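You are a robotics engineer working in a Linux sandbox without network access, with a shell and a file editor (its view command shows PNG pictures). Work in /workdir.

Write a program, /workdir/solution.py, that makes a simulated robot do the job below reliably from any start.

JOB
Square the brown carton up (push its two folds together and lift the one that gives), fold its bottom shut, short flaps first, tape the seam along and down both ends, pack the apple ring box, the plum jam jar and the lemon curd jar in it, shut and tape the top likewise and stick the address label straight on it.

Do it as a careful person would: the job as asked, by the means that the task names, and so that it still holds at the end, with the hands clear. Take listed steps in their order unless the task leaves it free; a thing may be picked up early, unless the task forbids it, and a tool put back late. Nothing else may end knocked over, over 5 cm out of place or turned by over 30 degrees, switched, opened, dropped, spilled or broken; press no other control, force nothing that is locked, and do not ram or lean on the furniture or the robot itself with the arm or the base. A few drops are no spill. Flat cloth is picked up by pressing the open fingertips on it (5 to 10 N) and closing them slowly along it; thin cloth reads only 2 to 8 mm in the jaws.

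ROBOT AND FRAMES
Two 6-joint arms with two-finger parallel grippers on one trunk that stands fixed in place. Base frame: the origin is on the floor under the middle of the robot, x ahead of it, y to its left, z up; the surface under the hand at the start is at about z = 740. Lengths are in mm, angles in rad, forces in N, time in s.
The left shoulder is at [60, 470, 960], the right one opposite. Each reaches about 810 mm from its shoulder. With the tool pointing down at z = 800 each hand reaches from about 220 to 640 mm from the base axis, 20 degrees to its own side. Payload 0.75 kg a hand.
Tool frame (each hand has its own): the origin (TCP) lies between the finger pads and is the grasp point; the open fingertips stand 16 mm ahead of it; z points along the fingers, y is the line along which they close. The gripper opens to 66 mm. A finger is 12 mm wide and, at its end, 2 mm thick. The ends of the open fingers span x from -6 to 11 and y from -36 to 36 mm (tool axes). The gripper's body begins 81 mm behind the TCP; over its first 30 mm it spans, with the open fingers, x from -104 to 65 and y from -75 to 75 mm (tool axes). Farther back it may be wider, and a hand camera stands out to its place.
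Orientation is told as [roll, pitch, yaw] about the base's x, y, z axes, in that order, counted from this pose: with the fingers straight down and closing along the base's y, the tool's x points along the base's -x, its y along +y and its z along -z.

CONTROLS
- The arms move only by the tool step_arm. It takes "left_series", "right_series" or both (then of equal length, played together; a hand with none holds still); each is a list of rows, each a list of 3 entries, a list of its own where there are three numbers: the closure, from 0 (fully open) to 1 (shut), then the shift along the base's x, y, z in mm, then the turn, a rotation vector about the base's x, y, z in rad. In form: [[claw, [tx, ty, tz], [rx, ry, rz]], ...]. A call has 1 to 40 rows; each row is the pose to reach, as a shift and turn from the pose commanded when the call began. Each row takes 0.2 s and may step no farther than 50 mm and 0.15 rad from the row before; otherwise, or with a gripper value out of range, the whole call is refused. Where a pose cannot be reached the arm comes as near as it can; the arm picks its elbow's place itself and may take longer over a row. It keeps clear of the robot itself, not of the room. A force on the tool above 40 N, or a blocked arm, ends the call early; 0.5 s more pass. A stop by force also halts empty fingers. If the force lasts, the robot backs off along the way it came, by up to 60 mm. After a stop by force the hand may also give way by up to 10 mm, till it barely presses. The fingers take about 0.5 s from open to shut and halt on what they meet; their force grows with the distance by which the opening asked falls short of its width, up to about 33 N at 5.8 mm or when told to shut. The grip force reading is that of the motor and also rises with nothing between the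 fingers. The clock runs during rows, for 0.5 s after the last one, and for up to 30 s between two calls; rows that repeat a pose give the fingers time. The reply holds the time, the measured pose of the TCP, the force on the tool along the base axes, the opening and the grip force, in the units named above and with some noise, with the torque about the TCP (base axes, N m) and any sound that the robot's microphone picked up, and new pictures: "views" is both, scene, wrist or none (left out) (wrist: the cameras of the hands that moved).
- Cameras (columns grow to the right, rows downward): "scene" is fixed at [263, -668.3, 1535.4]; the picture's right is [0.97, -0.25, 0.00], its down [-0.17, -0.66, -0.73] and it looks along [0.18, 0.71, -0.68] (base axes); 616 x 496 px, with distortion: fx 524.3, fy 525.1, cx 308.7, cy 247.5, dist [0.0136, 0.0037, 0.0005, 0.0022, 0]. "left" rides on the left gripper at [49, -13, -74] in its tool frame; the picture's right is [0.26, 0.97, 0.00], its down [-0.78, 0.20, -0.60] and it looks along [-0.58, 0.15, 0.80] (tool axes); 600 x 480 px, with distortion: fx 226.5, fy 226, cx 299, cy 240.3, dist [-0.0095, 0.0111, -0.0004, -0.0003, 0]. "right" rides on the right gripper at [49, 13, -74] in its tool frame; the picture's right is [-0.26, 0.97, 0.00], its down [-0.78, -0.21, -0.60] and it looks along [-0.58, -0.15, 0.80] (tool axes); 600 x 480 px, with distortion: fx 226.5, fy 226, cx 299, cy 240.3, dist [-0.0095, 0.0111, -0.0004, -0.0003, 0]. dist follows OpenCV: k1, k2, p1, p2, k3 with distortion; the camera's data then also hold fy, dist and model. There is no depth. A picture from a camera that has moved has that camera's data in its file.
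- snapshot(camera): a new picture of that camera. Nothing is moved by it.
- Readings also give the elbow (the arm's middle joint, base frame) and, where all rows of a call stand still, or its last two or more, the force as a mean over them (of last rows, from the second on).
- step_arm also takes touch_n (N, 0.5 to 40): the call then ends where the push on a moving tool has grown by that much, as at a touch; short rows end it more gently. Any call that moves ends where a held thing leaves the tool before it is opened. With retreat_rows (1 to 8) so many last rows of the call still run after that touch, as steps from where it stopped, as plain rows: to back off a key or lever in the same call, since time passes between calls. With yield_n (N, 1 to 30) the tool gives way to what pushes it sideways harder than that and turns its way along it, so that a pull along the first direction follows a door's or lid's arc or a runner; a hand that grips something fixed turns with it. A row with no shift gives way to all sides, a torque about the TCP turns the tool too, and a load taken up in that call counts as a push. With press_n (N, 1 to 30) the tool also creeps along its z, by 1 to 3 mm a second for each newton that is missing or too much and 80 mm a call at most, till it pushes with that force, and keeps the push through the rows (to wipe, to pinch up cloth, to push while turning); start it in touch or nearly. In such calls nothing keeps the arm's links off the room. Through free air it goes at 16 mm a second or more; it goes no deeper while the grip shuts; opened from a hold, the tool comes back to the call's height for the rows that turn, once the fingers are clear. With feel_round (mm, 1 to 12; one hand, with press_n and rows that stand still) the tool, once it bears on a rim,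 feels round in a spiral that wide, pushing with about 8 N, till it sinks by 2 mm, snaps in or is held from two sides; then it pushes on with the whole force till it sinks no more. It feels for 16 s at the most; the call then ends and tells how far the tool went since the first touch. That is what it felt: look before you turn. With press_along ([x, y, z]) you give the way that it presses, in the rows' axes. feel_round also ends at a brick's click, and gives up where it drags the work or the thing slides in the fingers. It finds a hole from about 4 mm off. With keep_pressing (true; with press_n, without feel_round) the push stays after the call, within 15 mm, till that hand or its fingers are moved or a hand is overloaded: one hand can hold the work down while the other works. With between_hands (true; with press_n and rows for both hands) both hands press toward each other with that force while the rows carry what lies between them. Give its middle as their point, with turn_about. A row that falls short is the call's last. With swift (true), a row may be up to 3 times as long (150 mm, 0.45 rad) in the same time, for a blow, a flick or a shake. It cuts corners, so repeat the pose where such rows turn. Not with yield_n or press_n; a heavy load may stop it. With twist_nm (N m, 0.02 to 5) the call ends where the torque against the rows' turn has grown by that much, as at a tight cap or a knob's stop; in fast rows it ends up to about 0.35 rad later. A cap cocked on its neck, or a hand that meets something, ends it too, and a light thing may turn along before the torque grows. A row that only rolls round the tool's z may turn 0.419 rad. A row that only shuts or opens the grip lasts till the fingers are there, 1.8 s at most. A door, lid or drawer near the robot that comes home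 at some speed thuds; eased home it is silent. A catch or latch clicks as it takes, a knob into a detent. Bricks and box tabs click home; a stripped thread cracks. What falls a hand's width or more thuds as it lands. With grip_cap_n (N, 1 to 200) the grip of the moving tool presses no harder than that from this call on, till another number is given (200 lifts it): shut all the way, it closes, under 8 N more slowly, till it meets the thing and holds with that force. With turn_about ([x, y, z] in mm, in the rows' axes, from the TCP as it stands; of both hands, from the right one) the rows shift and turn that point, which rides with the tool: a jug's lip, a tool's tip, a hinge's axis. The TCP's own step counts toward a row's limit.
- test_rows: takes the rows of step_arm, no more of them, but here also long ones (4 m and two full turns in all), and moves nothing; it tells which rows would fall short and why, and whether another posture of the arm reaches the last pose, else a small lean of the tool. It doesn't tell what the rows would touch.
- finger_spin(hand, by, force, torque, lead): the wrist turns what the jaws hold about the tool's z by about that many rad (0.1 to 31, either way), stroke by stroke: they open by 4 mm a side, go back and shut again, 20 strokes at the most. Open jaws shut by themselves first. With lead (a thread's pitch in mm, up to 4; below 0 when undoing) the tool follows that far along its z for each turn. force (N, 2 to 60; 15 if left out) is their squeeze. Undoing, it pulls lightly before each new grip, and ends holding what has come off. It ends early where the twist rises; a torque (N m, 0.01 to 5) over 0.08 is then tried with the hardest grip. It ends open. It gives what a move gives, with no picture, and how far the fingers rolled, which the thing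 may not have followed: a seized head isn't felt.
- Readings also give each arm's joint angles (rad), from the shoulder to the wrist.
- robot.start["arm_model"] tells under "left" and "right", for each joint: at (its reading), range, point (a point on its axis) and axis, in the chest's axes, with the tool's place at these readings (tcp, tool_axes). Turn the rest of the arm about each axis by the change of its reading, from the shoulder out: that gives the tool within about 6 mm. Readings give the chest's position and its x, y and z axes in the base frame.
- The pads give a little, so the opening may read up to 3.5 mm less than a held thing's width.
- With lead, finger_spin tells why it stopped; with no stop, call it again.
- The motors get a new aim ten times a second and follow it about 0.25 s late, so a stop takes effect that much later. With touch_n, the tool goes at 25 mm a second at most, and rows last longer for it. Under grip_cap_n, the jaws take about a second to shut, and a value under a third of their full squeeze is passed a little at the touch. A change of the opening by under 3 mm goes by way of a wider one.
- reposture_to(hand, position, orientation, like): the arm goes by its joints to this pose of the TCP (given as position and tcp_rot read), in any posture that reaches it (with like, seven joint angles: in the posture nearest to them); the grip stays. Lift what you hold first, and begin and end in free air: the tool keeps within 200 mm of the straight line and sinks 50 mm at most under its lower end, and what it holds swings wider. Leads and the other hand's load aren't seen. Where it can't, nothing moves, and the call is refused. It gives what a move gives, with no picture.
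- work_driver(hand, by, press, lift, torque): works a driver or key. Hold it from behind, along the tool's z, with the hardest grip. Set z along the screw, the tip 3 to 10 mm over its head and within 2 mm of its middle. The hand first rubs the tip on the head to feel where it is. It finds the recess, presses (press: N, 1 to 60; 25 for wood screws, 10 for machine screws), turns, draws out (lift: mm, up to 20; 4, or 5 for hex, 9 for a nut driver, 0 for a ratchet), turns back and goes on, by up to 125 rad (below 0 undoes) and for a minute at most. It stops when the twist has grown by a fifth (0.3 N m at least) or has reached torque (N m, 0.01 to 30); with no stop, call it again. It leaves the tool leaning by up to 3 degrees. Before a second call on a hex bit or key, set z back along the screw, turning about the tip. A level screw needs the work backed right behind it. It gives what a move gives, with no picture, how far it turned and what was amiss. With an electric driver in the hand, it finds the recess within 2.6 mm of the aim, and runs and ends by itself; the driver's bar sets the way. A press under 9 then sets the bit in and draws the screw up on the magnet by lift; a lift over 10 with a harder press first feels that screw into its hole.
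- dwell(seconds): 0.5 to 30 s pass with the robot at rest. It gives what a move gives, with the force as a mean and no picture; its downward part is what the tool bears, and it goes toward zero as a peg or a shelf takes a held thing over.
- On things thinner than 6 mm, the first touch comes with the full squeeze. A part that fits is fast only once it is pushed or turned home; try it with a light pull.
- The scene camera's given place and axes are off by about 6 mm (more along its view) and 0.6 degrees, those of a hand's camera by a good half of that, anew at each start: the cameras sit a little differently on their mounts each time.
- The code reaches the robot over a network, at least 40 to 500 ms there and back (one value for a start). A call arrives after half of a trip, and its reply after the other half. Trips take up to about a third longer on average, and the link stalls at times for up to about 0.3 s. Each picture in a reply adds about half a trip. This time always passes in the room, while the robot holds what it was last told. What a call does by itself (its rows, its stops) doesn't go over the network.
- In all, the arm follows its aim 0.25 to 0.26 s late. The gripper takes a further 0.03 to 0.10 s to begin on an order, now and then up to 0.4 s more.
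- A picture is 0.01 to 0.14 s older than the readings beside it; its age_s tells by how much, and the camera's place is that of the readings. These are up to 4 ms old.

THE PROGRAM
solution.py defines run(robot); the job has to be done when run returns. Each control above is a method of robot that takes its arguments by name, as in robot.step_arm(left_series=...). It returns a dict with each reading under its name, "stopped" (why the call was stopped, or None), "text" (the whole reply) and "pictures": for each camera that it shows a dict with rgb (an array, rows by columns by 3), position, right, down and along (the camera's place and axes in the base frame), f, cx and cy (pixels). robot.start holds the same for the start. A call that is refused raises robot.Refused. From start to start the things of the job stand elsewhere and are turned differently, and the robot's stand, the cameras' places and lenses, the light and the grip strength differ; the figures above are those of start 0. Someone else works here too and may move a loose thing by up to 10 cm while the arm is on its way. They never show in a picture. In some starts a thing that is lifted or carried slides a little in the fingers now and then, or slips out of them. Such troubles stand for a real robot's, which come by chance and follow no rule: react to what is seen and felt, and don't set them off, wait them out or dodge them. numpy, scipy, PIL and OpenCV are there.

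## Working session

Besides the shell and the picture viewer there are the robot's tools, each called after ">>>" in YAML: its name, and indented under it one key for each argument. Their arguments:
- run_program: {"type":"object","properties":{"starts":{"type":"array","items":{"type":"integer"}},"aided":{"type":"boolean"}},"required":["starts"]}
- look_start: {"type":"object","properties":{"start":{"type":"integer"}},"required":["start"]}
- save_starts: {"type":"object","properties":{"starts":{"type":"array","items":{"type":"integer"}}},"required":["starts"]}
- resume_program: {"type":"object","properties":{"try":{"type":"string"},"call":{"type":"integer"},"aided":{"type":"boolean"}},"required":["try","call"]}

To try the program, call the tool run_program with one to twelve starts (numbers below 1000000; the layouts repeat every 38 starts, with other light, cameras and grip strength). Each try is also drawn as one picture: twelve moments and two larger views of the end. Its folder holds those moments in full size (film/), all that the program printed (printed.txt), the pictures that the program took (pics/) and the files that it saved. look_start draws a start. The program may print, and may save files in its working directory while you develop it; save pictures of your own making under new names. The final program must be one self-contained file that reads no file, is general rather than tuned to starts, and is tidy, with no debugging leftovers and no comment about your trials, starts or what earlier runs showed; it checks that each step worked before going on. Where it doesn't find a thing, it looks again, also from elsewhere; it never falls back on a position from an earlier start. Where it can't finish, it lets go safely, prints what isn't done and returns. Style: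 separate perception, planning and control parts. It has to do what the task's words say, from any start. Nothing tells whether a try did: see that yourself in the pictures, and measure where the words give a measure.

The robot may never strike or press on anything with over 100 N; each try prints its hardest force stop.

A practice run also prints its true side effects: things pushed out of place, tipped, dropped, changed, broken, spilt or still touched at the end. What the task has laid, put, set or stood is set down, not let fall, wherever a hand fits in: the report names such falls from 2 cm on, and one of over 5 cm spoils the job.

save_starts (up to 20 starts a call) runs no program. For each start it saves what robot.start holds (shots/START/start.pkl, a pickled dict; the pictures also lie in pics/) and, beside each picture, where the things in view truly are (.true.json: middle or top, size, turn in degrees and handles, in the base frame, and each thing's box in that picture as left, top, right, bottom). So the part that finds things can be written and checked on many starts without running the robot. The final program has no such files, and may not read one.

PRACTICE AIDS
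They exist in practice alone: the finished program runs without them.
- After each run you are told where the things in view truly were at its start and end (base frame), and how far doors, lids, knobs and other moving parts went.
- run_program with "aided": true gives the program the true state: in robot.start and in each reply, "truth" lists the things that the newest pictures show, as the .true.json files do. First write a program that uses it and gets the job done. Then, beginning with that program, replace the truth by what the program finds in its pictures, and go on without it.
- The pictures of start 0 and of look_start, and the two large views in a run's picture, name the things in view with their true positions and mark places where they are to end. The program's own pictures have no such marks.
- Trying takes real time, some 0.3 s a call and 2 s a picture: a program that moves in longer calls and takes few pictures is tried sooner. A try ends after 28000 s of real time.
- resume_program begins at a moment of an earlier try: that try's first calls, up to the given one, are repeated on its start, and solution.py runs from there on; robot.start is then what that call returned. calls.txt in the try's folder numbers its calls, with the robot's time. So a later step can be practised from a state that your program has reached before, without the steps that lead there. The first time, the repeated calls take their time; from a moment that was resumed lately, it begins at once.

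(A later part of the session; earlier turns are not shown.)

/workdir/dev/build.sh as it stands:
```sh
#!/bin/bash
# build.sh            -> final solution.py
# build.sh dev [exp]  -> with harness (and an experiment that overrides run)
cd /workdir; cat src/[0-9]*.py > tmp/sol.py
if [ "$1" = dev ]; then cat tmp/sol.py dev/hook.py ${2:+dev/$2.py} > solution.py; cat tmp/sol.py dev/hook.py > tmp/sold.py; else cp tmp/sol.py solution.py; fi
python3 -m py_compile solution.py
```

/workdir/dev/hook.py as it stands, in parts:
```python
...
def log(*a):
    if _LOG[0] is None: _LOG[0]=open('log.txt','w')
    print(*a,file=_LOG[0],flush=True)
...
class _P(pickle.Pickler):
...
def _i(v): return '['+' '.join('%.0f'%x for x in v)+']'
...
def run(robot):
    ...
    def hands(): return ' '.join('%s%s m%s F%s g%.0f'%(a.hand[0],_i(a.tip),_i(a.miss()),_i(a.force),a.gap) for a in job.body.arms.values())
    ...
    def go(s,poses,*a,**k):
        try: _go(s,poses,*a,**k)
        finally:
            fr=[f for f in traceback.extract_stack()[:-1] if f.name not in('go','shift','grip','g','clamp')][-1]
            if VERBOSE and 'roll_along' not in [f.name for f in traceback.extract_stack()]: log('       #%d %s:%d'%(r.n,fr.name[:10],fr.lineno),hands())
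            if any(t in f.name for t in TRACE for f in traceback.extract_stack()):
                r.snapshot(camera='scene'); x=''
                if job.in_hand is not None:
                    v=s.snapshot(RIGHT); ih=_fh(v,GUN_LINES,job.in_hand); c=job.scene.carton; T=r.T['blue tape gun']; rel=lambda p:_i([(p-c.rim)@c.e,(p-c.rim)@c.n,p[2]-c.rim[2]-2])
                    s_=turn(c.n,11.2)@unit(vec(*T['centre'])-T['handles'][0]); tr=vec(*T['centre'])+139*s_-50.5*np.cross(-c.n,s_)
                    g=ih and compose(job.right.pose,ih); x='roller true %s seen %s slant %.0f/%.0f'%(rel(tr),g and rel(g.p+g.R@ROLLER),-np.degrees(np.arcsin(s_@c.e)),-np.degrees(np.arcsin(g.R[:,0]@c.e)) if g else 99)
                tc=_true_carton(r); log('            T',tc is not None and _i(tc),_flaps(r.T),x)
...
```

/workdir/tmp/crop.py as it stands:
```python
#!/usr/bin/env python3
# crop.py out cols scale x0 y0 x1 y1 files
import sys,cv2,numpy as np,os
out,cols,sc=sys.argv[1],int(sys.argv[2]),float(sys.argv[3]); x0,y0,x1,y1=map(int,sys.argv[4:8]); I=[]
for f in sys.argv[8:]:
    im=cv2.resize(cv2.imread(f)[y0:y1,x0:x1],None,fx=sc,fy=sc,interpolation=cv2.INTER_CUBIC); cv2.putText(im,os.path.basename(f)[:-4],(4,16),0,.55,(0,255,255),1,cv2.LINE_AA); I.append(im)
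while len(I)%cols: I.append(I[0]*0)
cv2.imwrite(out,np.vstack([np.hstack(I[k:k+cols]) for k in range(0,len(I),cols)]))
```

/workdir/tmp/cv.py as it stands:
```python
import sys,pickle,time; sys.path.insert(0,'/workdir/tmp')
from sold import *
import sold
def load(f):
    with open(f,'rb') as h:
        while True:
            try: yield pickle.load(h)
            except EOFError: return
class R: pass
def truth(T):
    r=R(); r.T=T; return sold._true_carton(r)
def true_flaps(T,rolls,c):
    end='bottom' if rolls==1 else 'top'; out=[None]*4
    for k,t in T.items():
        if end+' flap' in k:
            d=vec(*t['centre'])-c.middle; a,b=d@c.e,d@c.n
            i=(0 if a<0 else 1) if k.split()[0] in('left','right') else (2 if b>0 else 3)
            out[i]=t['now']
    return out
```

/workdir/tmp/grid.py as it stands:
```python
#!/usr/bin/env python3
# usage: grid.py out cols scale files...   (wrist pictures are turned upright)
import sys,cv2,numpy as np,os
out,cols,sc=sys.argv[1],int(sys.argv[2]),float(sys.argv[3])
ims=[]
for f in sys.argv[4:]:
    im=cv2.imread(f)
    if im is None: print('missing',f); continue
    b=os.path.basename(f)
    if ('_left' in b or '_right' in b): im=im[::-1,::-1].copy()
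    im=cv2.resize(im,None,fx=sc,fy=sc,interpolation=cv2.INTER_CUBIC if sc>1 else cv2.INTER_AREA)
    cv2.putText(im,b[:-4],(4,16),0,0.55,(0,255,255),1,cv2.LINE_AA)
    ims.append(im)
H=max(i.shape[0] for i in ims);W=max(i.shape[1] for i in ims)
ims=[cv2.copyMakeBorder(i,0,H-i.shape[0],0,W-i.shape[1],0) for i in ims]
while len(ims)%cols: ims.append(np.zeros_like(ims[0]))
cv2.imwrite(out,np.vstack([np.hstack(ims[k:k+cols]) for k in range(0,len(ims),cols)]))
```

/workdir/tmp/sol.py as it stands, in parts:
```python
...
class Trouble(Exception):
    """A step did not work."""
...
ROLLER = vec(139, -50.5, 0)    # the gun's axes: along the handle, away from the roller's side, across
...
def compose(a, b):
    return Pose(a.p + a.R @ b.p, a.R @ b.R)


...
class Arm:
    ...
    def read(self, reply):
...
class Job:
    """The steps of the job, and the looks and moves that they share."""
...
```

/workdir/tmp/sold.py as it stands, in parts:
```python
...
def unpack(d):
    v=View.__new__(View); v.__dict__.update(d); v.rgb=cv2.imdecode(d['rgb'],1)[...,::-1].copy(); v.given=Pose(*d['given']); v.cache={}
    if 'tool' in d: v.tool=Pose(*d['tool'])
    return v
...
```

View /workdir/tmp/o.png

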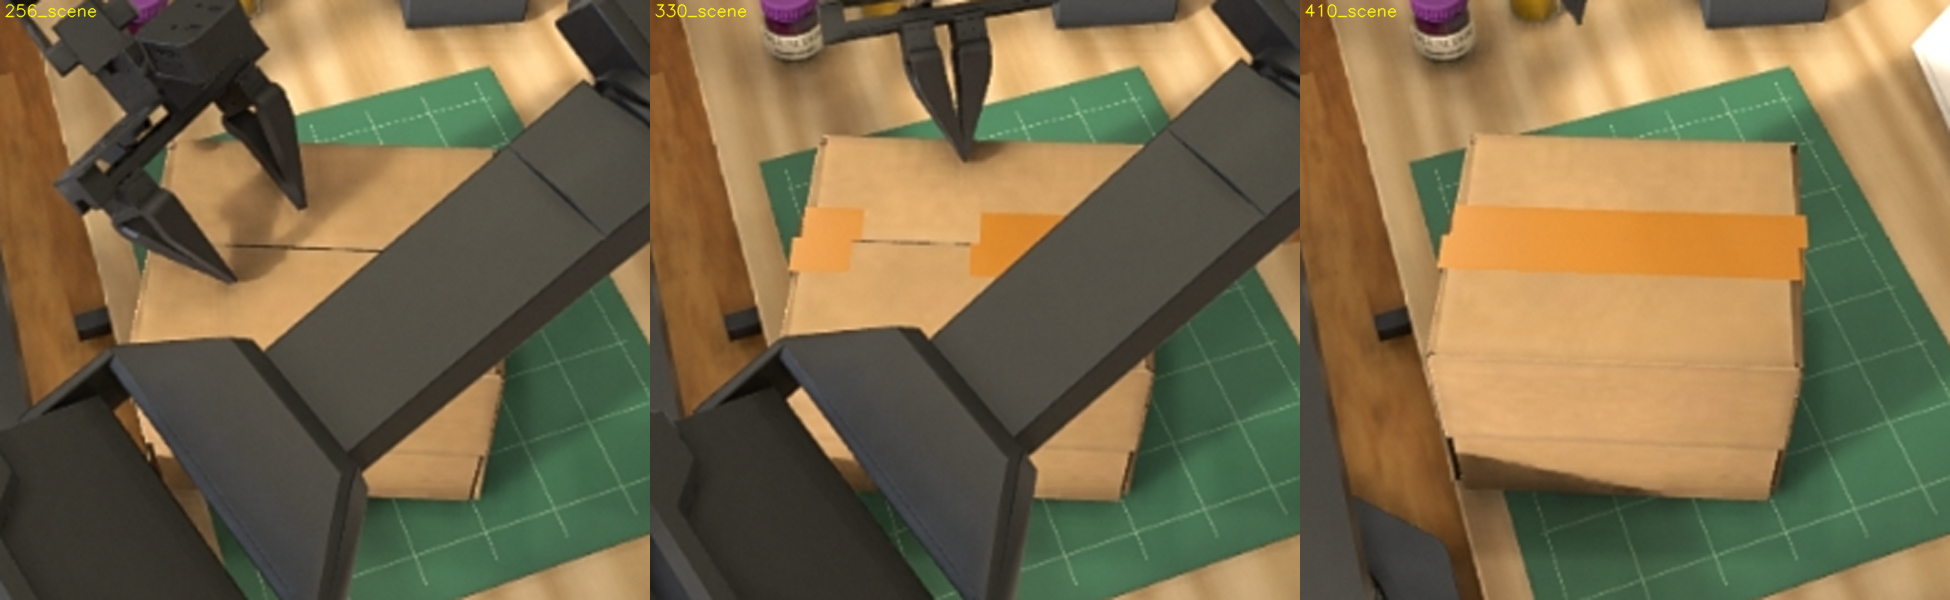

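```bash
cd /workdir; cat src/5_control.py; grep -n "def gun_axes" -A8 src/4_plan.py; grep -n "GUN_GRIP" src/4_plan.py
```

```text
# =============================================================================
# Control
# =============================================================================

FRICTION = np.radians(vec(0.08, 0.66, 0.40, 0.18, 0.20, 0.15))   # by which each joint trails
SOFTNESS = np.radians(vec(0.95, 0.17, 0.12, 0.70, 0.60, 2.00))   # rad for a N m at each joint
OPENING = 66.0

Row = namedtuple("Row", "command closure goal way push")


class Arm:
    """One arm: where it is, where it was sent, and what it carries and presses with."""

    def __init__(self, body, hand, reply):
        self.body, self.hand = body, hand
        self.nominal = self.chain = Chain(hand)
        self.mount = np.zeros(6)
        self.let_go()
        self.read(reply)
        self.closure = float(np.clip(1 - self.gap / OPENING, 0, 1))
        self.start_over()

    def read(self, reply):
        def reading(name):
            return np.array(reply[f"{self.hand}_{name}"], float)

        self.read_pose = Pose(reading("position"),
                              Rotation.from_euler("xyz", reading("tcp_rot")).as_matrix() @ DOWN)
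        coarse = np.delete(reading("joint angles"), 2)
        fine = self.nominal.nearest(self.read_pose, coarse)
        self.q = fine if fine is not None and np.abs(fine - coarse).max() < 0.05 else coarse
        self.force, self.gap = reading("wrist_force"), float(reading("finger_gap"))

    def start_over(self):
        """Take the present posture as the one that was asked for."""
        self.goal, self.way, self.push, self.trim = self.q, np.zeros(6), ZERO, ZERO
        self.aim, self.command = self.pose, self.command_for(self.q, self.way, ZERO)
        self.astray = True

    def calibrate(self, errors):
        self.chain, self.mount = Chain(self.hand, errors[:6], errors[6:9]), errors[9:]
        self.aim = self.chain.pose(self.goal)

    def carry(self, mass, centre, balls=(), point=FINGERTIP[2] * Z):
        """Note a load (kg), its covering balls and the point that presses; tool frame."""
        self.load, self.held, self.point = (mass, centre), np.reshape(balls, (-1, 4)), point

    def let_go(self):
        self.carry(0.0, ZERO)

    @property
    def pose(self):
        return self.chain.pose(self.q)

    @property
    def flipped(self):
        return bool(self.goal[4] < 0)

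    @property
    def tip(self):
        p, R = self.pose
        return p + R[:, 2] * FINGERTIP[2]

    def miss(self):
        """From where the pressing point is to where it should be."""
        pose = self.pose
        return self.aim.p - pose.p + (self.aim.R - pose.R) @ self.point

    def shape(self, closure=None):
        gap = self.gap if closure is None else OPENING * (1 - closure)
        return np.vstack([gripper_balls(self.hand, gap), self.held])

    def balls(self):
        middles, radii = self.chain.balls(self.q, self.shape())
        return middles[0], radii

    def command_for(self, q, way, push):
        """Pose to command so that the soft joints come to rest at q while pressing with push."""
        elbow, wrist, p, R = self.nominal.links(q + np.vstack([np.zeros(6), np.eye(6) * 1e-5]))
        moment = (0.97 * elbow + 0.46 * wrist + 0.115 * (wrist + R[..., 2] * 45)
                  + 0.6 * (wrist + R @ vec(-12, 0, 105)) + self.load[0] * (p + R @ self.load[1])
                  - 0.165 * elbow)
        work = 9.81 * moment[:, 2] + (p + R @ self.point) @ push
        torque = (work[1:] - work[0]) / 1e-5 / 1000
        return self.nominal.pose(q + FRICTION * way + SOFTNESS * torque)

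    def go(self, *poses, push=None, closure=None, **options):
        """Move along straight lines; see Body.go."""
        return self.body.go({self.hand: list(poses)}, {self.hand: push}, {self.hand: closure}, **options)

    def shift(self, *shifts, **options):
        return self.go(*[moved(self.aim, d) for d in shifts], **options)

    def grip(self, closure, hold=4, **options):
        return self.go(self.aim, closure=closure, hold=hold, **options)

    def lower(self, pose):
        """Let a load down onto what is under a pose, in small steps until it is borne."""
        self.go(moved(pose, Z * 10), step=5)
        height, force = self.miss()[2], self.force[2]
        try:
            for rest in range(7, -9, -3):
                self.go(moved(pose, Z * rest))
                if height - self.miss()[2] > 3 or self.force[2] - force > 8:
                    break
        except Stopped:
            if self.pose.p[2] > pose.p[2] + 15:
                raise
        self.let_go()

    def settle(self, tolerance=0.7, rounds=2):
        """Trim away what the model of the joints has missed."""
        for _ in range(rounds):
            if np.abs(self.miss()).max() > tolerance:
                self.trim = np.clip(self.trim + self.miss(), -20, 20)
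                self.go(self.aim)


class Body:
    """Both arms and the link to the robot."""

    def __init__(self, robot):
        self.robot, self.reply = robot, robot.start
        self.arms = {hand: Arm(self, hand, robot.start) for hand in HANDS}
        self.scene_errors = np.zeros(6)
        self.sounds = []

    def take(self, reply):
        self.reply = reply
        for arm in self.arms.values():
            arm.read(reply)

    def calibrate(self, errors):
        self.scene_errors = errors["scene"]
        for hand, arm in self.arms.items():
            arm.calibrate(errors[hand])

    def other(self, arm):
        return self.arms[LEFT if arm.hand == RIGHT else RIGHT]

    def view_of(self, name, picture):
        blockers = [np.column_stack(arm.balls()) for arm in self.arms.values()]
        view = View(name, picture, np.vstack(blockers), self.arms.get(name))
        if name in self.arms:
            chain = self.arms[name].chain
            return view.corrected(np.r_[chain.offsets, chain.shoulder - Chain(name).shoulder,
                                        self.arms[name].mount])
        return view.corrected(self.scene_errors)

    def snapshot(self, name):
        self.take({**self.reply, **self.robot.snapshot(camera=name)})
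        return self.view_of(name, self.reply["pictures"][name])

    def go(self, poses, pushes=None, closures=None, step=30, least=1, hold=1, learn=None, most=25):
        """Move hands along straight lines through their poses, in step with each other.

        The pushes are reached at the end and then stay.  With learn, a mask over
        the base's axes, what is missed at the end is added to the later moves.
        """
        goals = {hand: [] for hand in poses}
        for targets in itertools.zip_longest(*poses.values()):
            legs = {}
            for hand, target in zip(poses, targets):
                arm = self.arms[hand]
                start = arm.chain.pose(goals[hand][-1] if goals[hand] else arm.goal)
                legs[hand] = start, start if target is None else moved(target, arm.trim)
            far = max(max(norm(b.p - a.p) / step, norm(spin_of(b.R @ a.R.T)) / min(0.1, step / 80))
                      for a, b in legs.values())
            count = max(int(np.ceil(far - 1e-6)), least, 1)
            for (hand, (a, b)), i in itertools.product(legs.items(), range(count)):
                arm, pose = self.arms[hand], between(a, b, (i + 1) / count)
                q = arm.chain.solve(pose, arm.flipped)
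                if arm.chain.room(q) < 0 or np.abs(q - (goals[hand] or [arm.goal])[-1]).max() > 1:
                    raise Unreachable(f"the {hand} hand cannot get to {pose.p.round()}")
                goals[hand].append(q)
        self.play(goals, pushes or {}, closures or {}, hold)
        for hand in poses:
            arm = self.arms[hand]
            arm.aim = poses[hand][-1]
            if learn is not None:
                arm.trim = np.clip(arm.trim + 0.8 * learn * arm.miss(), -most, most)

    def play(self, goals, pushes, closures, hold):
        """Send each hand through its list of postures."""
        rows = {}
        for hand, postures in goals.items():
            arm = self.arms[hand]
            push = arm.push if pushes.get(hand) is None else pushes[hand]
            closure = arm.closure if closures.get(hand) is None else closures[hand]
            rows[hand] = [Row(arm.command, arm.closure, arm.goal, arm.way, arm.push)]
            for i, q in enumerate(postures + postures[-1:] * hold):
                share, last = min(1, (i + 1) / len(postures)), rows[hand][-1]
                way = np.clip(last.way + (q - last.goal) / np.radians(0.12), -1, 1)
                force = arm.push + (push - arm.push) * share
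                rows[hand].append(Row(arm.command_for(q, way, force),
                                      arm.closure + (closure - arm.closure) * share, q, way, force))
        steps, i = list(zip(*rows.values())), 1
        while i < len(steps):
            pairs = list(zip(steps[i - 1], steps[i]))
            if any(norm(b.command.p - a.command.p) > 48
                   or norm(spin_of(b.command.R @ a.command.R.T)) > 0.145 for a, b in pairs):
                steps.insert(i, [b._replace(command=between(a.command, b.command, 0.5)) for a, b in pairs])
            else:
                i += 1
        for i in range(1, len(steps), 40):
            self.send(dict(zip(rows, zip(*steps[i:i + 40]))))

    def send(self, rows):
        series = {}
        for hand, part in rows.items():
            p, R = self.arms[hand].command
            series[hand + "_series"] = [[float(np.clip(row.closure, 0, 1)), (row.command.p - p).tolist(),
                                         spin_of(row.command.R @ R.T).tolist()] for row in part]
        self.take(self.robot.step_arm(**series))
        for heard in re.findall(r"heard: (.*)", self.reply["text"]):
            self.sounds += re.findall(r"\w+", heard)
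        short = [hand for hand in rows if f"{hand} hand out of reach" in self.reply["text"]]
        for hand, part in rows.items():
            arm = self.arms[hand]
            arm.command, arm.closure, arm.goal, arm.way, arm.push = part[-1]
            if self.reply["stopped"] or hand in short:
                arm.start_over()
        if self.reply["stopped"] or short:
            raise Stopped(self.reply["stopped"] or f"the {short[0]} hand fell short")

    def space(self, arm, boxes, closure=None):
        return Space(arm.chain, arm.shape(closure), boxes, self.other(arm).balls())

    def travel(self, arm, pose, boxes, flipped=None, closure=None, margin=25):
        """Go to a pose by a free route, with the wrist bent as it is unless told otherwise."""
        for bent in (arm.flipped, not arm.flipped) if flipped is None else (flipped,):
            end = arm.chain.solve(pose, bent)
            if arm.chain.room(end) > 0:
                break
        else:
            raise Unreachable(f"the {arm.hand} hand cannot get to {pose.p.round()}")
        for attempt in range(3):
            try:
                self.follow(arm, self.space(arm, boxes, closure).route(arm.goal, end, margin, attempt), closure)
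                break
            except Stopped:
                if attempt == 2:
                    raise
        if arm.astray:
            arm.command, arm.astray = arm.command_for(arm.q, arm.way, ZERO), False
            self.swing(arm, [end], closure)
        arm.aim, arm.trim = pose, ZERO

    def follow(self, arm, route, closure):
        pending, last = [], arm.goal
        for q in route:
            if q[4] * last[4] < 0:
                middle, reach = last[4] / (last[4] - q[4]), 0.25 / abs(last[4] - q[4])
                self.swing(arm, pending + [last + (q - last) * max(0, middle - reach)], closure)
                self.bend_over(arm, last + (q - last) * min(1, middle + reach))
                pending = []
            pending.append(q)
            last = q
        self.swing(arm, pending, closure)
        if np.abs(arm.q - last).max() > 0.2:
            arm.start_over()
            raise Stopped(f"the {arm.hand} arm did not follow its route")

    def swing(self, arm, postures, closure=None):
        """Move the joints evenly from one posture to the next."""
        goals = [arm.goal]
        for q in postures:
            line = np.linspace(goals[-1], q, 40)
            _, _, p, _ = arm.chain.links(line)
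            far = np.linalg.norm(np.diff(p, axis=0), axis=1).max() * 39
            count = max(far / 36, np.abs(q - goals[-1]).max() / 0.12, norm((q - goals[-1])[3:]) / 0.14)
            goals += list(np.linspace(goals[-1], q, int(count) + 2)[1:])
        self.play({arm.hand: goals[1:]}, {arm.hand: ZERO}, {arm.hand: closure}, 1)

    def bend_over(self, arm, q):
        """Pass the straight wrist, which rows of poses cannot be trusted to do."""
        command = arm.command_for(q, np.zeros(6), ZERO)
        try:
            self.take(self.robot.reposture_to(
                hand=arm.hand, position=command.p.tolist(), like=np.insert(q, 2, 0).tolist(),
                orientation=Rotation.from_matrix(command.R @ DOWN).as_euler("xyz").tolist()))
            arm.command, arm.goal, arm.way, arm.astray = command, q, np.zeros(6), False
        except self.robot.Refused:
            self.swing(arm, [q])
        if np.abs(arm.q - q).max() > 0.3:
            arm.start_over()
            raise Stopped(f"the {arm.hand} wrist did not bend over")
306:def gun_axes(carton, slant):
307-    """The gun's axes for taping toward the robot, with the handle slanted from the upright."""
308-    along = turn(carton.n, slant) @ -Z
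309-    return np.column_stack([along, np.cross(-carton.n, along), -carton.n])
310-
311-
312-def label_grip(free_end, u, pitch, aside):
313-    """Pose that pinches the free end of a label that points along u; the hand comes from aside."""
314-    flat = turn(Z, aside) @ lean(u, 90) @ turn(Z, -90)
291:GUN_GRIP = Pose(vec(-41, -16, -6), lean(X, 45) @ turn(Z, 180))    # the tool in the gun's frame
```

```bash
cd /workdir; python3 - <<'E'
p='dev/hook.py'; s=open(p).read()
s=s.replace("if VERBOSE and 'roll_along' not in [f.name for f in traceback.extract_stack()]: log('       #%d %s:%d'%(r.n,fr.name[:10],fr.lineno),hands())",
"""if VERBOSE and 'roll_along' not in [f.name for f in traceback.extract_stack()]: log('       #%d %s:%d'%(r.n,fr.name[:10],fr.lineno),hands())
            elif VERBOSE:
                c=job.scene.carton; g=compose(job.right.pose,job.in_hand); p=g.p+g.R@ROLLER-c.rim; F=job.right.force
                log('       ~%d'%r.n,_i([p@c.e,p@c.n,p[2]-2]),'F',_i([F@c.e,F@c.n,F[2]]),'ax %.0f %.0f'%(np.degrees(g.R[:,2]@c.e),np.degrees(g.R[2,2])),'rips',r.rips)""")
open(p,'w').write(s)
E
cat > dev/x3.py <<'E'
STOP=99
def _p(job,r):
    f=Job.run_tape
    def g(s,*a):
        f(s,*a); raise Trouble('test end')
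    Job.run_tape=g
PATCH=[_p]
E
dev/build.sh dev x3
```

```text
(no output)
```

>>> resume_program:
  try: "060_start10"
  call: 206
  aided: true

```text
start 10: the program ran to its end; ended at 558 s after 86 calls; force stops 0; side effects: pc carton front bottom is still touched; pc gun is still touched; picture: runs/063_start10/film.png
truly, at the start (base frame, mm): brown carton middle [379.0, -35.0, 744.0], turned -100.0 degrees; apple ring box middle [358.0, 375.0, 771.0], turned -63.0 degrees; brown carton inside top [338.0, -28.0, 825.0], turned -100.0 degrees; plum jam jar middle [333.0, 234.0, 775.0], turned -9.0 degrees; lemon curd jar middle [422.0, 258.0, 775.0], turned 123.0 degrees; address label middle [595.0, 229.0, 815.0], turned -103.0 degrees; brown carton left wall middle [384.0, -10.0, 750.0], turned to 2.0 degrees (shut 90.0, open 0.0); brown carton left bottom flap middle [300.0, 4.0, 750.0], turned to 0.0 degrees (shut 90.0, open 0.0); brown carton front bottom flap middle [292.0, -21.0, 744.0], turned to 0.0 degrees (shut 90.0, open 0.0); brown carton back wall middle [353.0, -193.0, 753.0], turned to 178.0 degrees (shut 90.0, open 0.0); brown carton left top flap middle [467.0, -25.0, 750.0], turned to 0.0 degrees (shut 90.0, open 0.0); brown carton back bottom flap middle [265.0, -178.0, 753.0], turned to 0.0 degrees (shut 90.0, open 0.0); brown carton front top flap middle [467.0, -50.0, 744.0], turned to 0.0 degrees (shut 90.0, open 0.0); brown carton right wall middle [349.0, -218.0, 747.0], turned to 2.0 degrees (shut 90.0, open 0.0); brown carton right bottom flap middle [265.0, -204.0, 747.0], turned to -0.0 degrees (shut 90.0, open 0.0); brown carton back top flap middle [441.0, -208.0, 753.0], turned to 0.0 degrees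 (shut 90.0, open 0.0)
truly, at the end (base frame, mm): brown carton middle [406.0, -64.0, 871.0], turned 159.0 degrees; apple ring box middle [358.0, 375.0, 771.0], turned -63.0 degrees; brown carton inside top [377.0, -140.0, 913.0], turned 159.0 degrees; plum jam jar middle [333.0, 234.0, 775.0], turned -9.0 degrees; lemon curd jar middle [422.0, 258.0, 775.0], turned 123.0 degrees; address label middle [595.0, 229.0, 815.0], turned -103.0 degrees; brown carton front bottom flap middle [391.0, -102.0, 919.0], turned to 90.3 degrees (shut 90.0, open 0.0); blue tape gun middle [172.0, -64.0, 1102.0], turned -23.0 degrees; brown carton right bottom flap middle [312.0, -117.0, 915.0], turned to 90.0 degrees (shut 90.0, open 0.0); brown carton left bottom flap middle [437.0, -162.0, 915.0], turned to 90.0 degrees (shut 90.0, open 0.0); brown carton back bottom flap middle [357.0, -177.0, 919.0], turned to 90.0 degrees (shut 90.0, open 0.0); brown carton right wall middle [274.0, -102.0, 871.0], turned to 88.0 degrees (shut 90.0, open 0.0); brown carton left wall middle [474.0, -177.0, 871.0], turned to 88.0 degrees (shut 90.0, open 0.0); brown carton front top flap middle [406.0, -63.0, 782.0], turned to -1.2 degrees (shut 90.0, open 0.0); brown carton back wall middle [343.0, -215.0, 871.0], turned to 92.0 degrees (shut 90.0, open 0.0); brown carton right top flap middle [275.0, -102.0, 786.0], turned to 0.1 degrees (shut 90.0, open 0.0)
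truly, parts that move: brown carton left wall turns from 90 (shut) to 0 (open) degrees: 2 at the start, 2 to 88 on the way, 88 at the end; brown carton left bottom flap turns from 90 (shut) to 0 (open) degrees: 0 at the start, 0 to 90 on the way, 90 at the end; brown carton front bottom flap turns from 90 (shut) to 0 (open) degrees: 0 at the start, 0 to 90.3 on the way, 90.3 at the end; brown carton back wall turns from 90 (shut) to 0 (open) degrees: 178 at the start, 92 to 178 on the way, 92 at the end; brown carton left top flap turns from 90 (shut) to 0 (open) degrees: 0 at the start, 0 to 0 on the way, 0 at the end; brown carton back bottom flap turns from 90 (shut) to 0 (open) degrees: 0 at the start, 0 to 90.3 on the way, 90 at the end; brown carton front top flap turns from 90 (shut) to 0 (open) degrees: 0 at the start, -1.3 to 0 on the way, -1.2 at the end; brown carton right wall turns from 90 (shut) to 0 (open) degrees: 2 at the start, 2 to 88 on the way, 88 at the end
FAIL 5 #289 test end tape:2043
```

```bash
cd /workdir; tmp/L 063 'roll_along' | grep '~\|txt\|FAIL' | sed 's/rips/r/' | paste - - | cut -c1-150
```

```text
 ~228 [103 -1 -38] F [8 2 -8] ax 2 0 r 1	 ~229 [103 1 -34] F [6 -0 -8] ax 2 0 r 2
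 ~230 [103 0 -27] F [7 1 -7] ax 2 0 r 2	 ~231 [103 -0 -22] F [7 -0 -8] ax 3 0 r 2
 ~232 [103 1 -16] F [6 -0 -8] ax 3 0 r 2	 ~233 [103 -0 -10] F [6 -0 -8] ax 3 0 r 3
 ~234 [103 1 -4] F [4 -1 -8] ax 2 0 r 3	 ~235 [102 1 2] F [8 2 -5] ax 3 0 r 3
 ~241 [84 -0 12] F [4 3 8] ax -0 0 r 4	 ~242 [83 0 12] F [5 3 9] ax -0 -0 r 4
 ~243 [75 0 12] F [6 3 9] ax -0 -0 r 4	 ~244 [71 0 12] F [5 4 8] ax -0 -0 r 4
 ~245 [66 -0 12] F [4 4 9] ax -0 0 r 4	 ~246 [59 -1 12] F [4 4 8] ax 0 -0 r 4
 ~247 [52 -0 12] F [3 2 8] ax -0 -0 r 4	 ~251 [45 0 12] F [3 4 8] ax -0 0 r 4
 ~252 [39 -0 12] F [5 4 8] ax -0 0 r 4	 ~253 [34 0 12] F [4 3 9] ax -0 0 r 4
 ~254 [26 -2 12] F [3 2 8] ax -0 0 r 4	 ~255 [21 1 12] F [3 3 8] ax -0 -0 r 4
 ~256 [14 1 12] F [4 3 8] ax -0 -0 r 4	 ~257 [6 0 12] F [3 5 7] ax -0 0 r 4
 ~258 [3 -1 12] F [4 3 8] ax -0 0 r 4	 txt #259 heard: snap
 ~259 [-5 -0 12] F [3 2 9] ax -0 0 r 4	 ~260 [-12 -0 12] F [4 5 7] ax -0 0 r 4
 ~261 [-16 1 12] F [3 2 8] ax -0 -0 r 4	 ~262 [-25 -0 12] F [4 3 8] ax -0 0 r 4
 ~263 [-30 -1 12] F [2 3 8] ax -0 0 r 4	 ~264 [-36 0 12] F [2 2 9] ax -0 0 r 4
 ~265 [-44 -1 12] F [3 4 8] ax -0 0 r 4	 ~266 [-49 1 13] F [3 2 8] ax -0 -0 r 4
 ~267 [-56 1 12] F [2 3 7] ax 0 -0 r 4	 ~268 [-62 1 12] F [2 3 8] ax -0 -0 r 4
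 ~269 [-68 0 13] F [3 3 8] ax -0 -0 r 4	 ~270 [-75 -1 13] F [2 2 9] ax -0 0 r 4
 ~271 [-81 -0 13] F [2 3 7] ax -0 0 r 4	 ~272 [-88 -0 13] F [3 3 7] ax -0 0 r 4
 ~273 [-93 1 13] F [1 2 8] ax -0 -0 r 4	 ~274 [-109 -4 6] F [-0 1 -2] ax -0 1 r 4
 ~280 [-111 1 -13] F [-6 0 -2] ax -2 -1 r 5	 ~281 [-111 0 -16] F [-6 0 -1] ax -2 -1 r 5
 ~282 [-110 -1 -23] F [-6 1 -3] ax -2 -1 r 5	 ~283 [-110 -0 -27] F [-4 1 -2] ax -2 -1 r 6
 ~284 [-110 -0 -34] F [-5 0 -2] ax -2 -1 r 6	 ~285 [-110 0 -40] F [-7 -0 -1] ax -2 -1 r 6
 ~286 [-109 0 -46] F [-6 1 -1] ax -2 -1 r 6	 ~287 [-110 0 -50] F [-8 1 -1] ax -2 -1 r 6
 txt #289 heard: snap	FAIL test end tape:2043
```

```bash
cd /workdir; ls runs/063_start10/pics | grep png | tail -4; f=$(ls runs/063_start10/pics/*scene.png | tail -1); g=$(ls runs/063_start10/pics/*left.png | tail -1); python3 tmp/crop.py tmp/a.png 1 2.5 180 200 440 440 $f; python3 tmp/grid.py tmp/o.png 3 1 tmp/a.png $g $(ls runs/063_start10/pics/*right.png | tail -2 | head -1)
```

```text
316_right.png
329_scene.png
330_left.png
331_right.png
```

View /workdir/tmp/o.png

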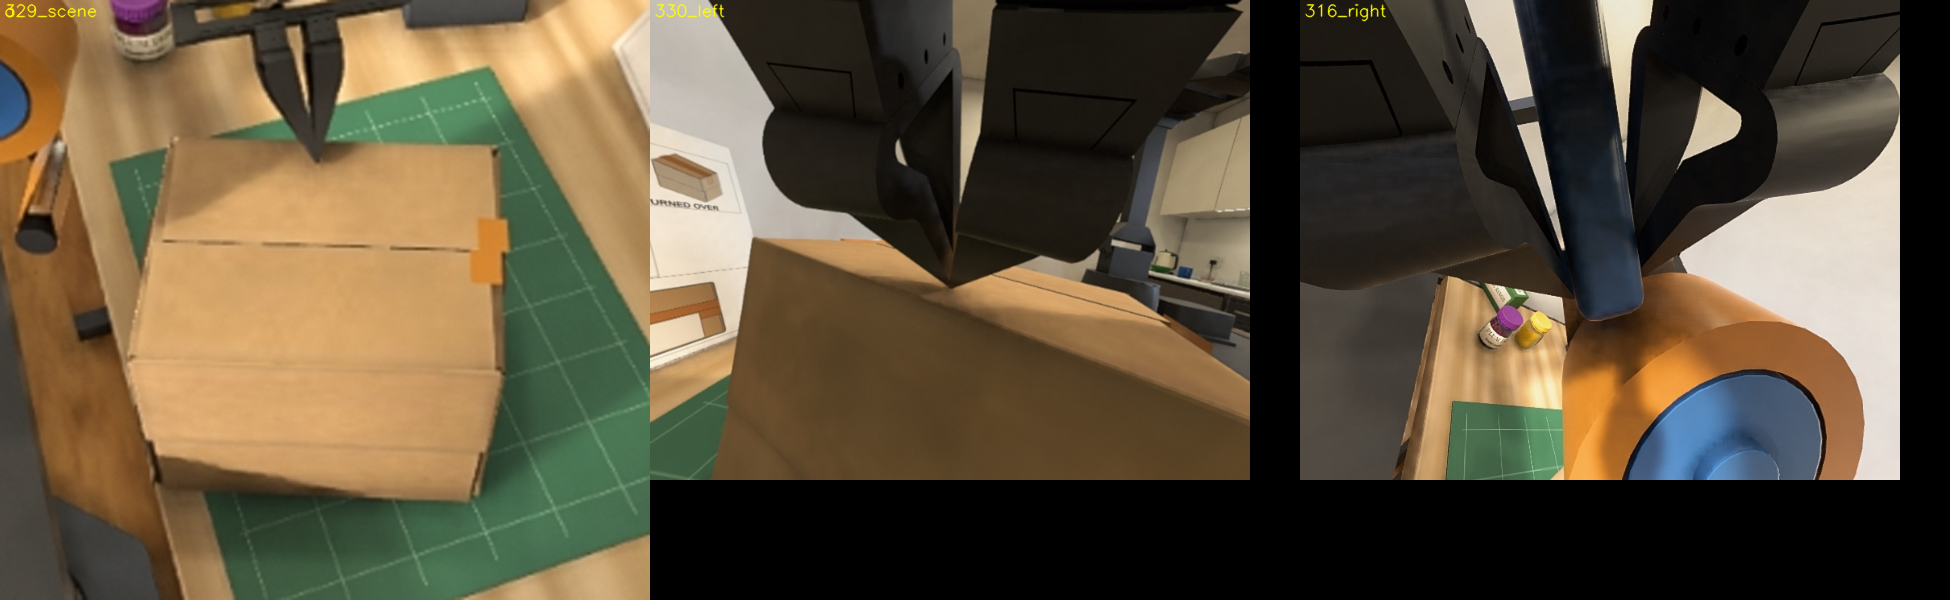

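```bash
cd /workdir; grep -n "roller true" runs/06[01]*/log.txt | wc -l; W=260 tmp/L 061 '== 5' | sed -e 's/l\[[^g]*g[0-9]* r/r/' -e 's/bb=.*roller/roller/' | grep -v '^ *[<>]' | sed -n '8,75p' | cut -c1-150
```

```text
28
 [-0.7,  0.4,  0.6],
 [-0.7,  0. , -0.8]])) [374 -142 871 -21 90] bb=90 fb=90 lb=90 rb=90 bt=5 ft=-3
 [-0.7,  0.4,  0.6],
 [-0.7,  0. , -0.8]])) [374 -142 871 -21 90] bb=90 fb=90 lb=90 rb=90 bt=5 ft=-3
 R #224 (126, -45, 0) [127 -0 -46] sl 0 tilt 0.6 F [6 6 -3]
 [-0.7,  0.4,  0.6],
 [-0.7,  0. , -0.8]])) [374 -142 871 -21 90] bb=90 fb=90 lb=90 rb=90 bt=5 ft=-3
 txt #225 heard: rip
 R #225 (120.5, -45, 0, 90, 6) [103 -0 -42] sl -1 tilt 0.6 F [11 4 -3]
 [-0.7,  0.4,  0.6],
 [-0.7,  0. , -0.8]])) [374 -140 871 -21 90] bb=90 fb=90 lb=90 rb=90 bt=4 ft=-3
 txt #226 heard: rip
 R #226 (120.5, -39, 0, 90, 6, 2) [103 -0 -34] sl -1 tilt 0.6 F [7 0 -8]
 [-0.7,  0.4,  0.6],
 [-0.7,  0. , -0.8]])) [374 -140 871 -21 90] bb=90 fb=90 lb=90 rb=90 bt=4 ft=-3
 R #227 (120.5, -33, 0, 90, 6, 2) [103 0 -29] sl -1 tilt 0.6 F [7 2 -7]
 [-0.7,  0.4,  0.6],
 [-0.7,  0. , -0.8]])) [374 -140 871 -21 90] bb=90 fb=90 lb=90 rb=90 bt=4 ft=-3
 R #228 (120.5, -27, 0, 90, 6, 2) [103 -0 -23] sl -1 tilt 0.7 F [7 0 -8]
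 [-0.7,  0.4,  0.6],
 [-0.7,  0. , -0.8]])) [374 -140 871 -21 90] bb=90 fb=90 lb=90 rb=90 bt=4 ft=-3
 R #229 (120.5, -21, 0, 90, 6, 2) [103 1 -16] sl -1 tilt 0.5 F [5 0 -7]
 [-0.7,  0.4,  0.6],
 [-0.7,  0. , -0.8]])) [374 -140 871 -21 90] bb=90 fb=90 lb=90 rb=90 bt=4 ft=-3
 txt #230 heard: rip
 R #230 (120.5, -15, 0, 90, 6, 2) [103 -0 -9] sl -2 tilt 0.7 F [7 0 -8]
 [-0.7,  0.4,  0.6],
 [-0.7,  0. , -0.8]])) [374 -140 871 -21 90] bb=90 fb=90 lb=90 rb=90 bt=4 ft=-3
 R #231 (120.5, -9, 0, 90, 6, 2) [103 1 -4] sl -2 tilt 0.4 F [5 -1 -8]
 [-0.7,  0.4,  0.6],
 [-0.7,  0. , -0.8]])) [374 -140 871 -21 90] bb=90 fb=90 lb=90 rb=90 bt=4 ft=-3
 txt #232 heard: rip
 R #232 (120.5, -3, 0, 90, 6, 2) [100 2 6] sl -1 tilt 0.1 F [6 1 -3]
 [-0.7,  0.4,  0.6],
 [-0.7,  0. , -0.8]])) [374 -140 871 -21 90] bb=90 fb=90 lb=90 rb=90 bt=4 ft=-3
 R #233 (121, 8, 0, 90, 1, 2) [113 1 12] sl 0 tilt -0.1 F [-5 -4 -7]
 [-0.7,  0.4,  0.6],
 [-0.7, -0. , -0.8]])) [374 -140 871 -21 90] bb=90 fb=90 lb=90 rb=90 bt=4 ft=-3
 R #234 (118, 24, -2) [116 -2 18] sl -1 tilt 0.7 F [2 2 -7]
 in hand #235 (array([0.4, 0.3, 3. ]), array([ 0.5, -3.1, -0.2]))
 [-0.8,  0.3,  0.6],
 [-0.6, -0. , -0.8]])) [374 -140 871 -21 90] bb=90 fb=90 lb=90 rb=90 bt=4 ft=-3
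 R #236 (98, 22, -4) [100 -1 22] sl -4 tilt 0.6 F [5 6 -2]
 [-0.8,  0.3,  0.6],
 [-0.6, -0. , -0.8]])) [374 -140 871 -21 90] bb=90 fb=90 lb=90 rb=90 bt=4 ft=-3
 R #237 (98, 12, -4, 0, 12) [102 0 12] sl -4 tilt -0.5 F [4 2 11]
 [-0.8,  0.3,  0.6],
 [-0.6, -0.1, -0.8]])) [374 -140 871 -21 90] bb=90 fb=90 lb=90 rb=90 bt=4 ft=-3
 txt #238 heard: rip
 R #238 (93, 12, -5, 0, 14, 2) [86 1 12] sl -5 tilt -0.1 F [5 3 11]
 [-0.8,  0.3,  0.6],
 [-0.6, -0.1, -0.8]])) [374 -140 871 -21 90] bb=90 fb=90 lb=90 rb=90 bt=4 ft=-3
 R #239 (88, 12, -5, 0, 14, 2) [85 1 12] sl -5 tilt -0.1 F [5 3 10]
 [-0.8,  0.3,  0.6],
 [-0.6, -0.1, -0.8]])) [374 -140 871 -21 90] bb=90 fb=90 lb=90 rb=90 bt=4 ft=-3
 R #240 (83, 12, -5, 0, 14, 2) [80 1 12] sl -5 tilt -0.1 F [5 3 12]
 [-0.8,  0.3,  0.6],
 [-0.6, -0.1, -0.8]])) [374 -140 871 -21 90] bb=90 fb=90 lb=90 rb=90 bt=4 ft=-3
 txt #241 heard: rip
 R #241 (78, 12, -5, 0, 14, 2) [76 0 12] sl -5 tilt -0.1 F [5 3 11]
 [-0.8,  0.3,  0.6],
 [-0.6, -0.1, -0.8]])) [374 -140 871 -21 90] bb=90 fb=90 lb=90 rb=90 bt=4 ft=-3
 R #242 (73, 12, -5, 0, 14, 2) [71 -0 12] sl -5 tilt -0.1 F [4 2 10]
 [-0.8,  0.3,  0.6],
 [-0.6, -0.1, -0.8]])) [374 -140 871 -21 90] bb=90 fb=90 lb=90 rb=90 bt=4 ft=-3
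 R #243 (68, 12, -5, 0, 14, 2) [66 0 12] sl -5 tilt -0.1 F [6 3 11]
 [-0.8,  0.3,  0.6],
 [-0.6, -0.1, -0.8]])) [374 -140 871 -21 90] bb=90 fb=90 lb=90 rb=90 bt=4 ft=-3
```

```bash
cd /workdir; cat > tmp/t2.py <<'E'
from cv import *
ims=[]
for tag,n,vs,T,*more in load('/workdir/data/062/views.pkl'):
    if tag=='carton' and n in (402,407,426):
        ims+=[unpack(v).rgb[:480,:600] for v in vs]
print(len(ims))
cv2.imwrite('/workdir/tmp/o.png',np.vstack([np.hstack(ims[i:i+3]) for i in (0,3)])[...,::-1])
E
cd tmp; python3 t2.py
```

```text
9
```

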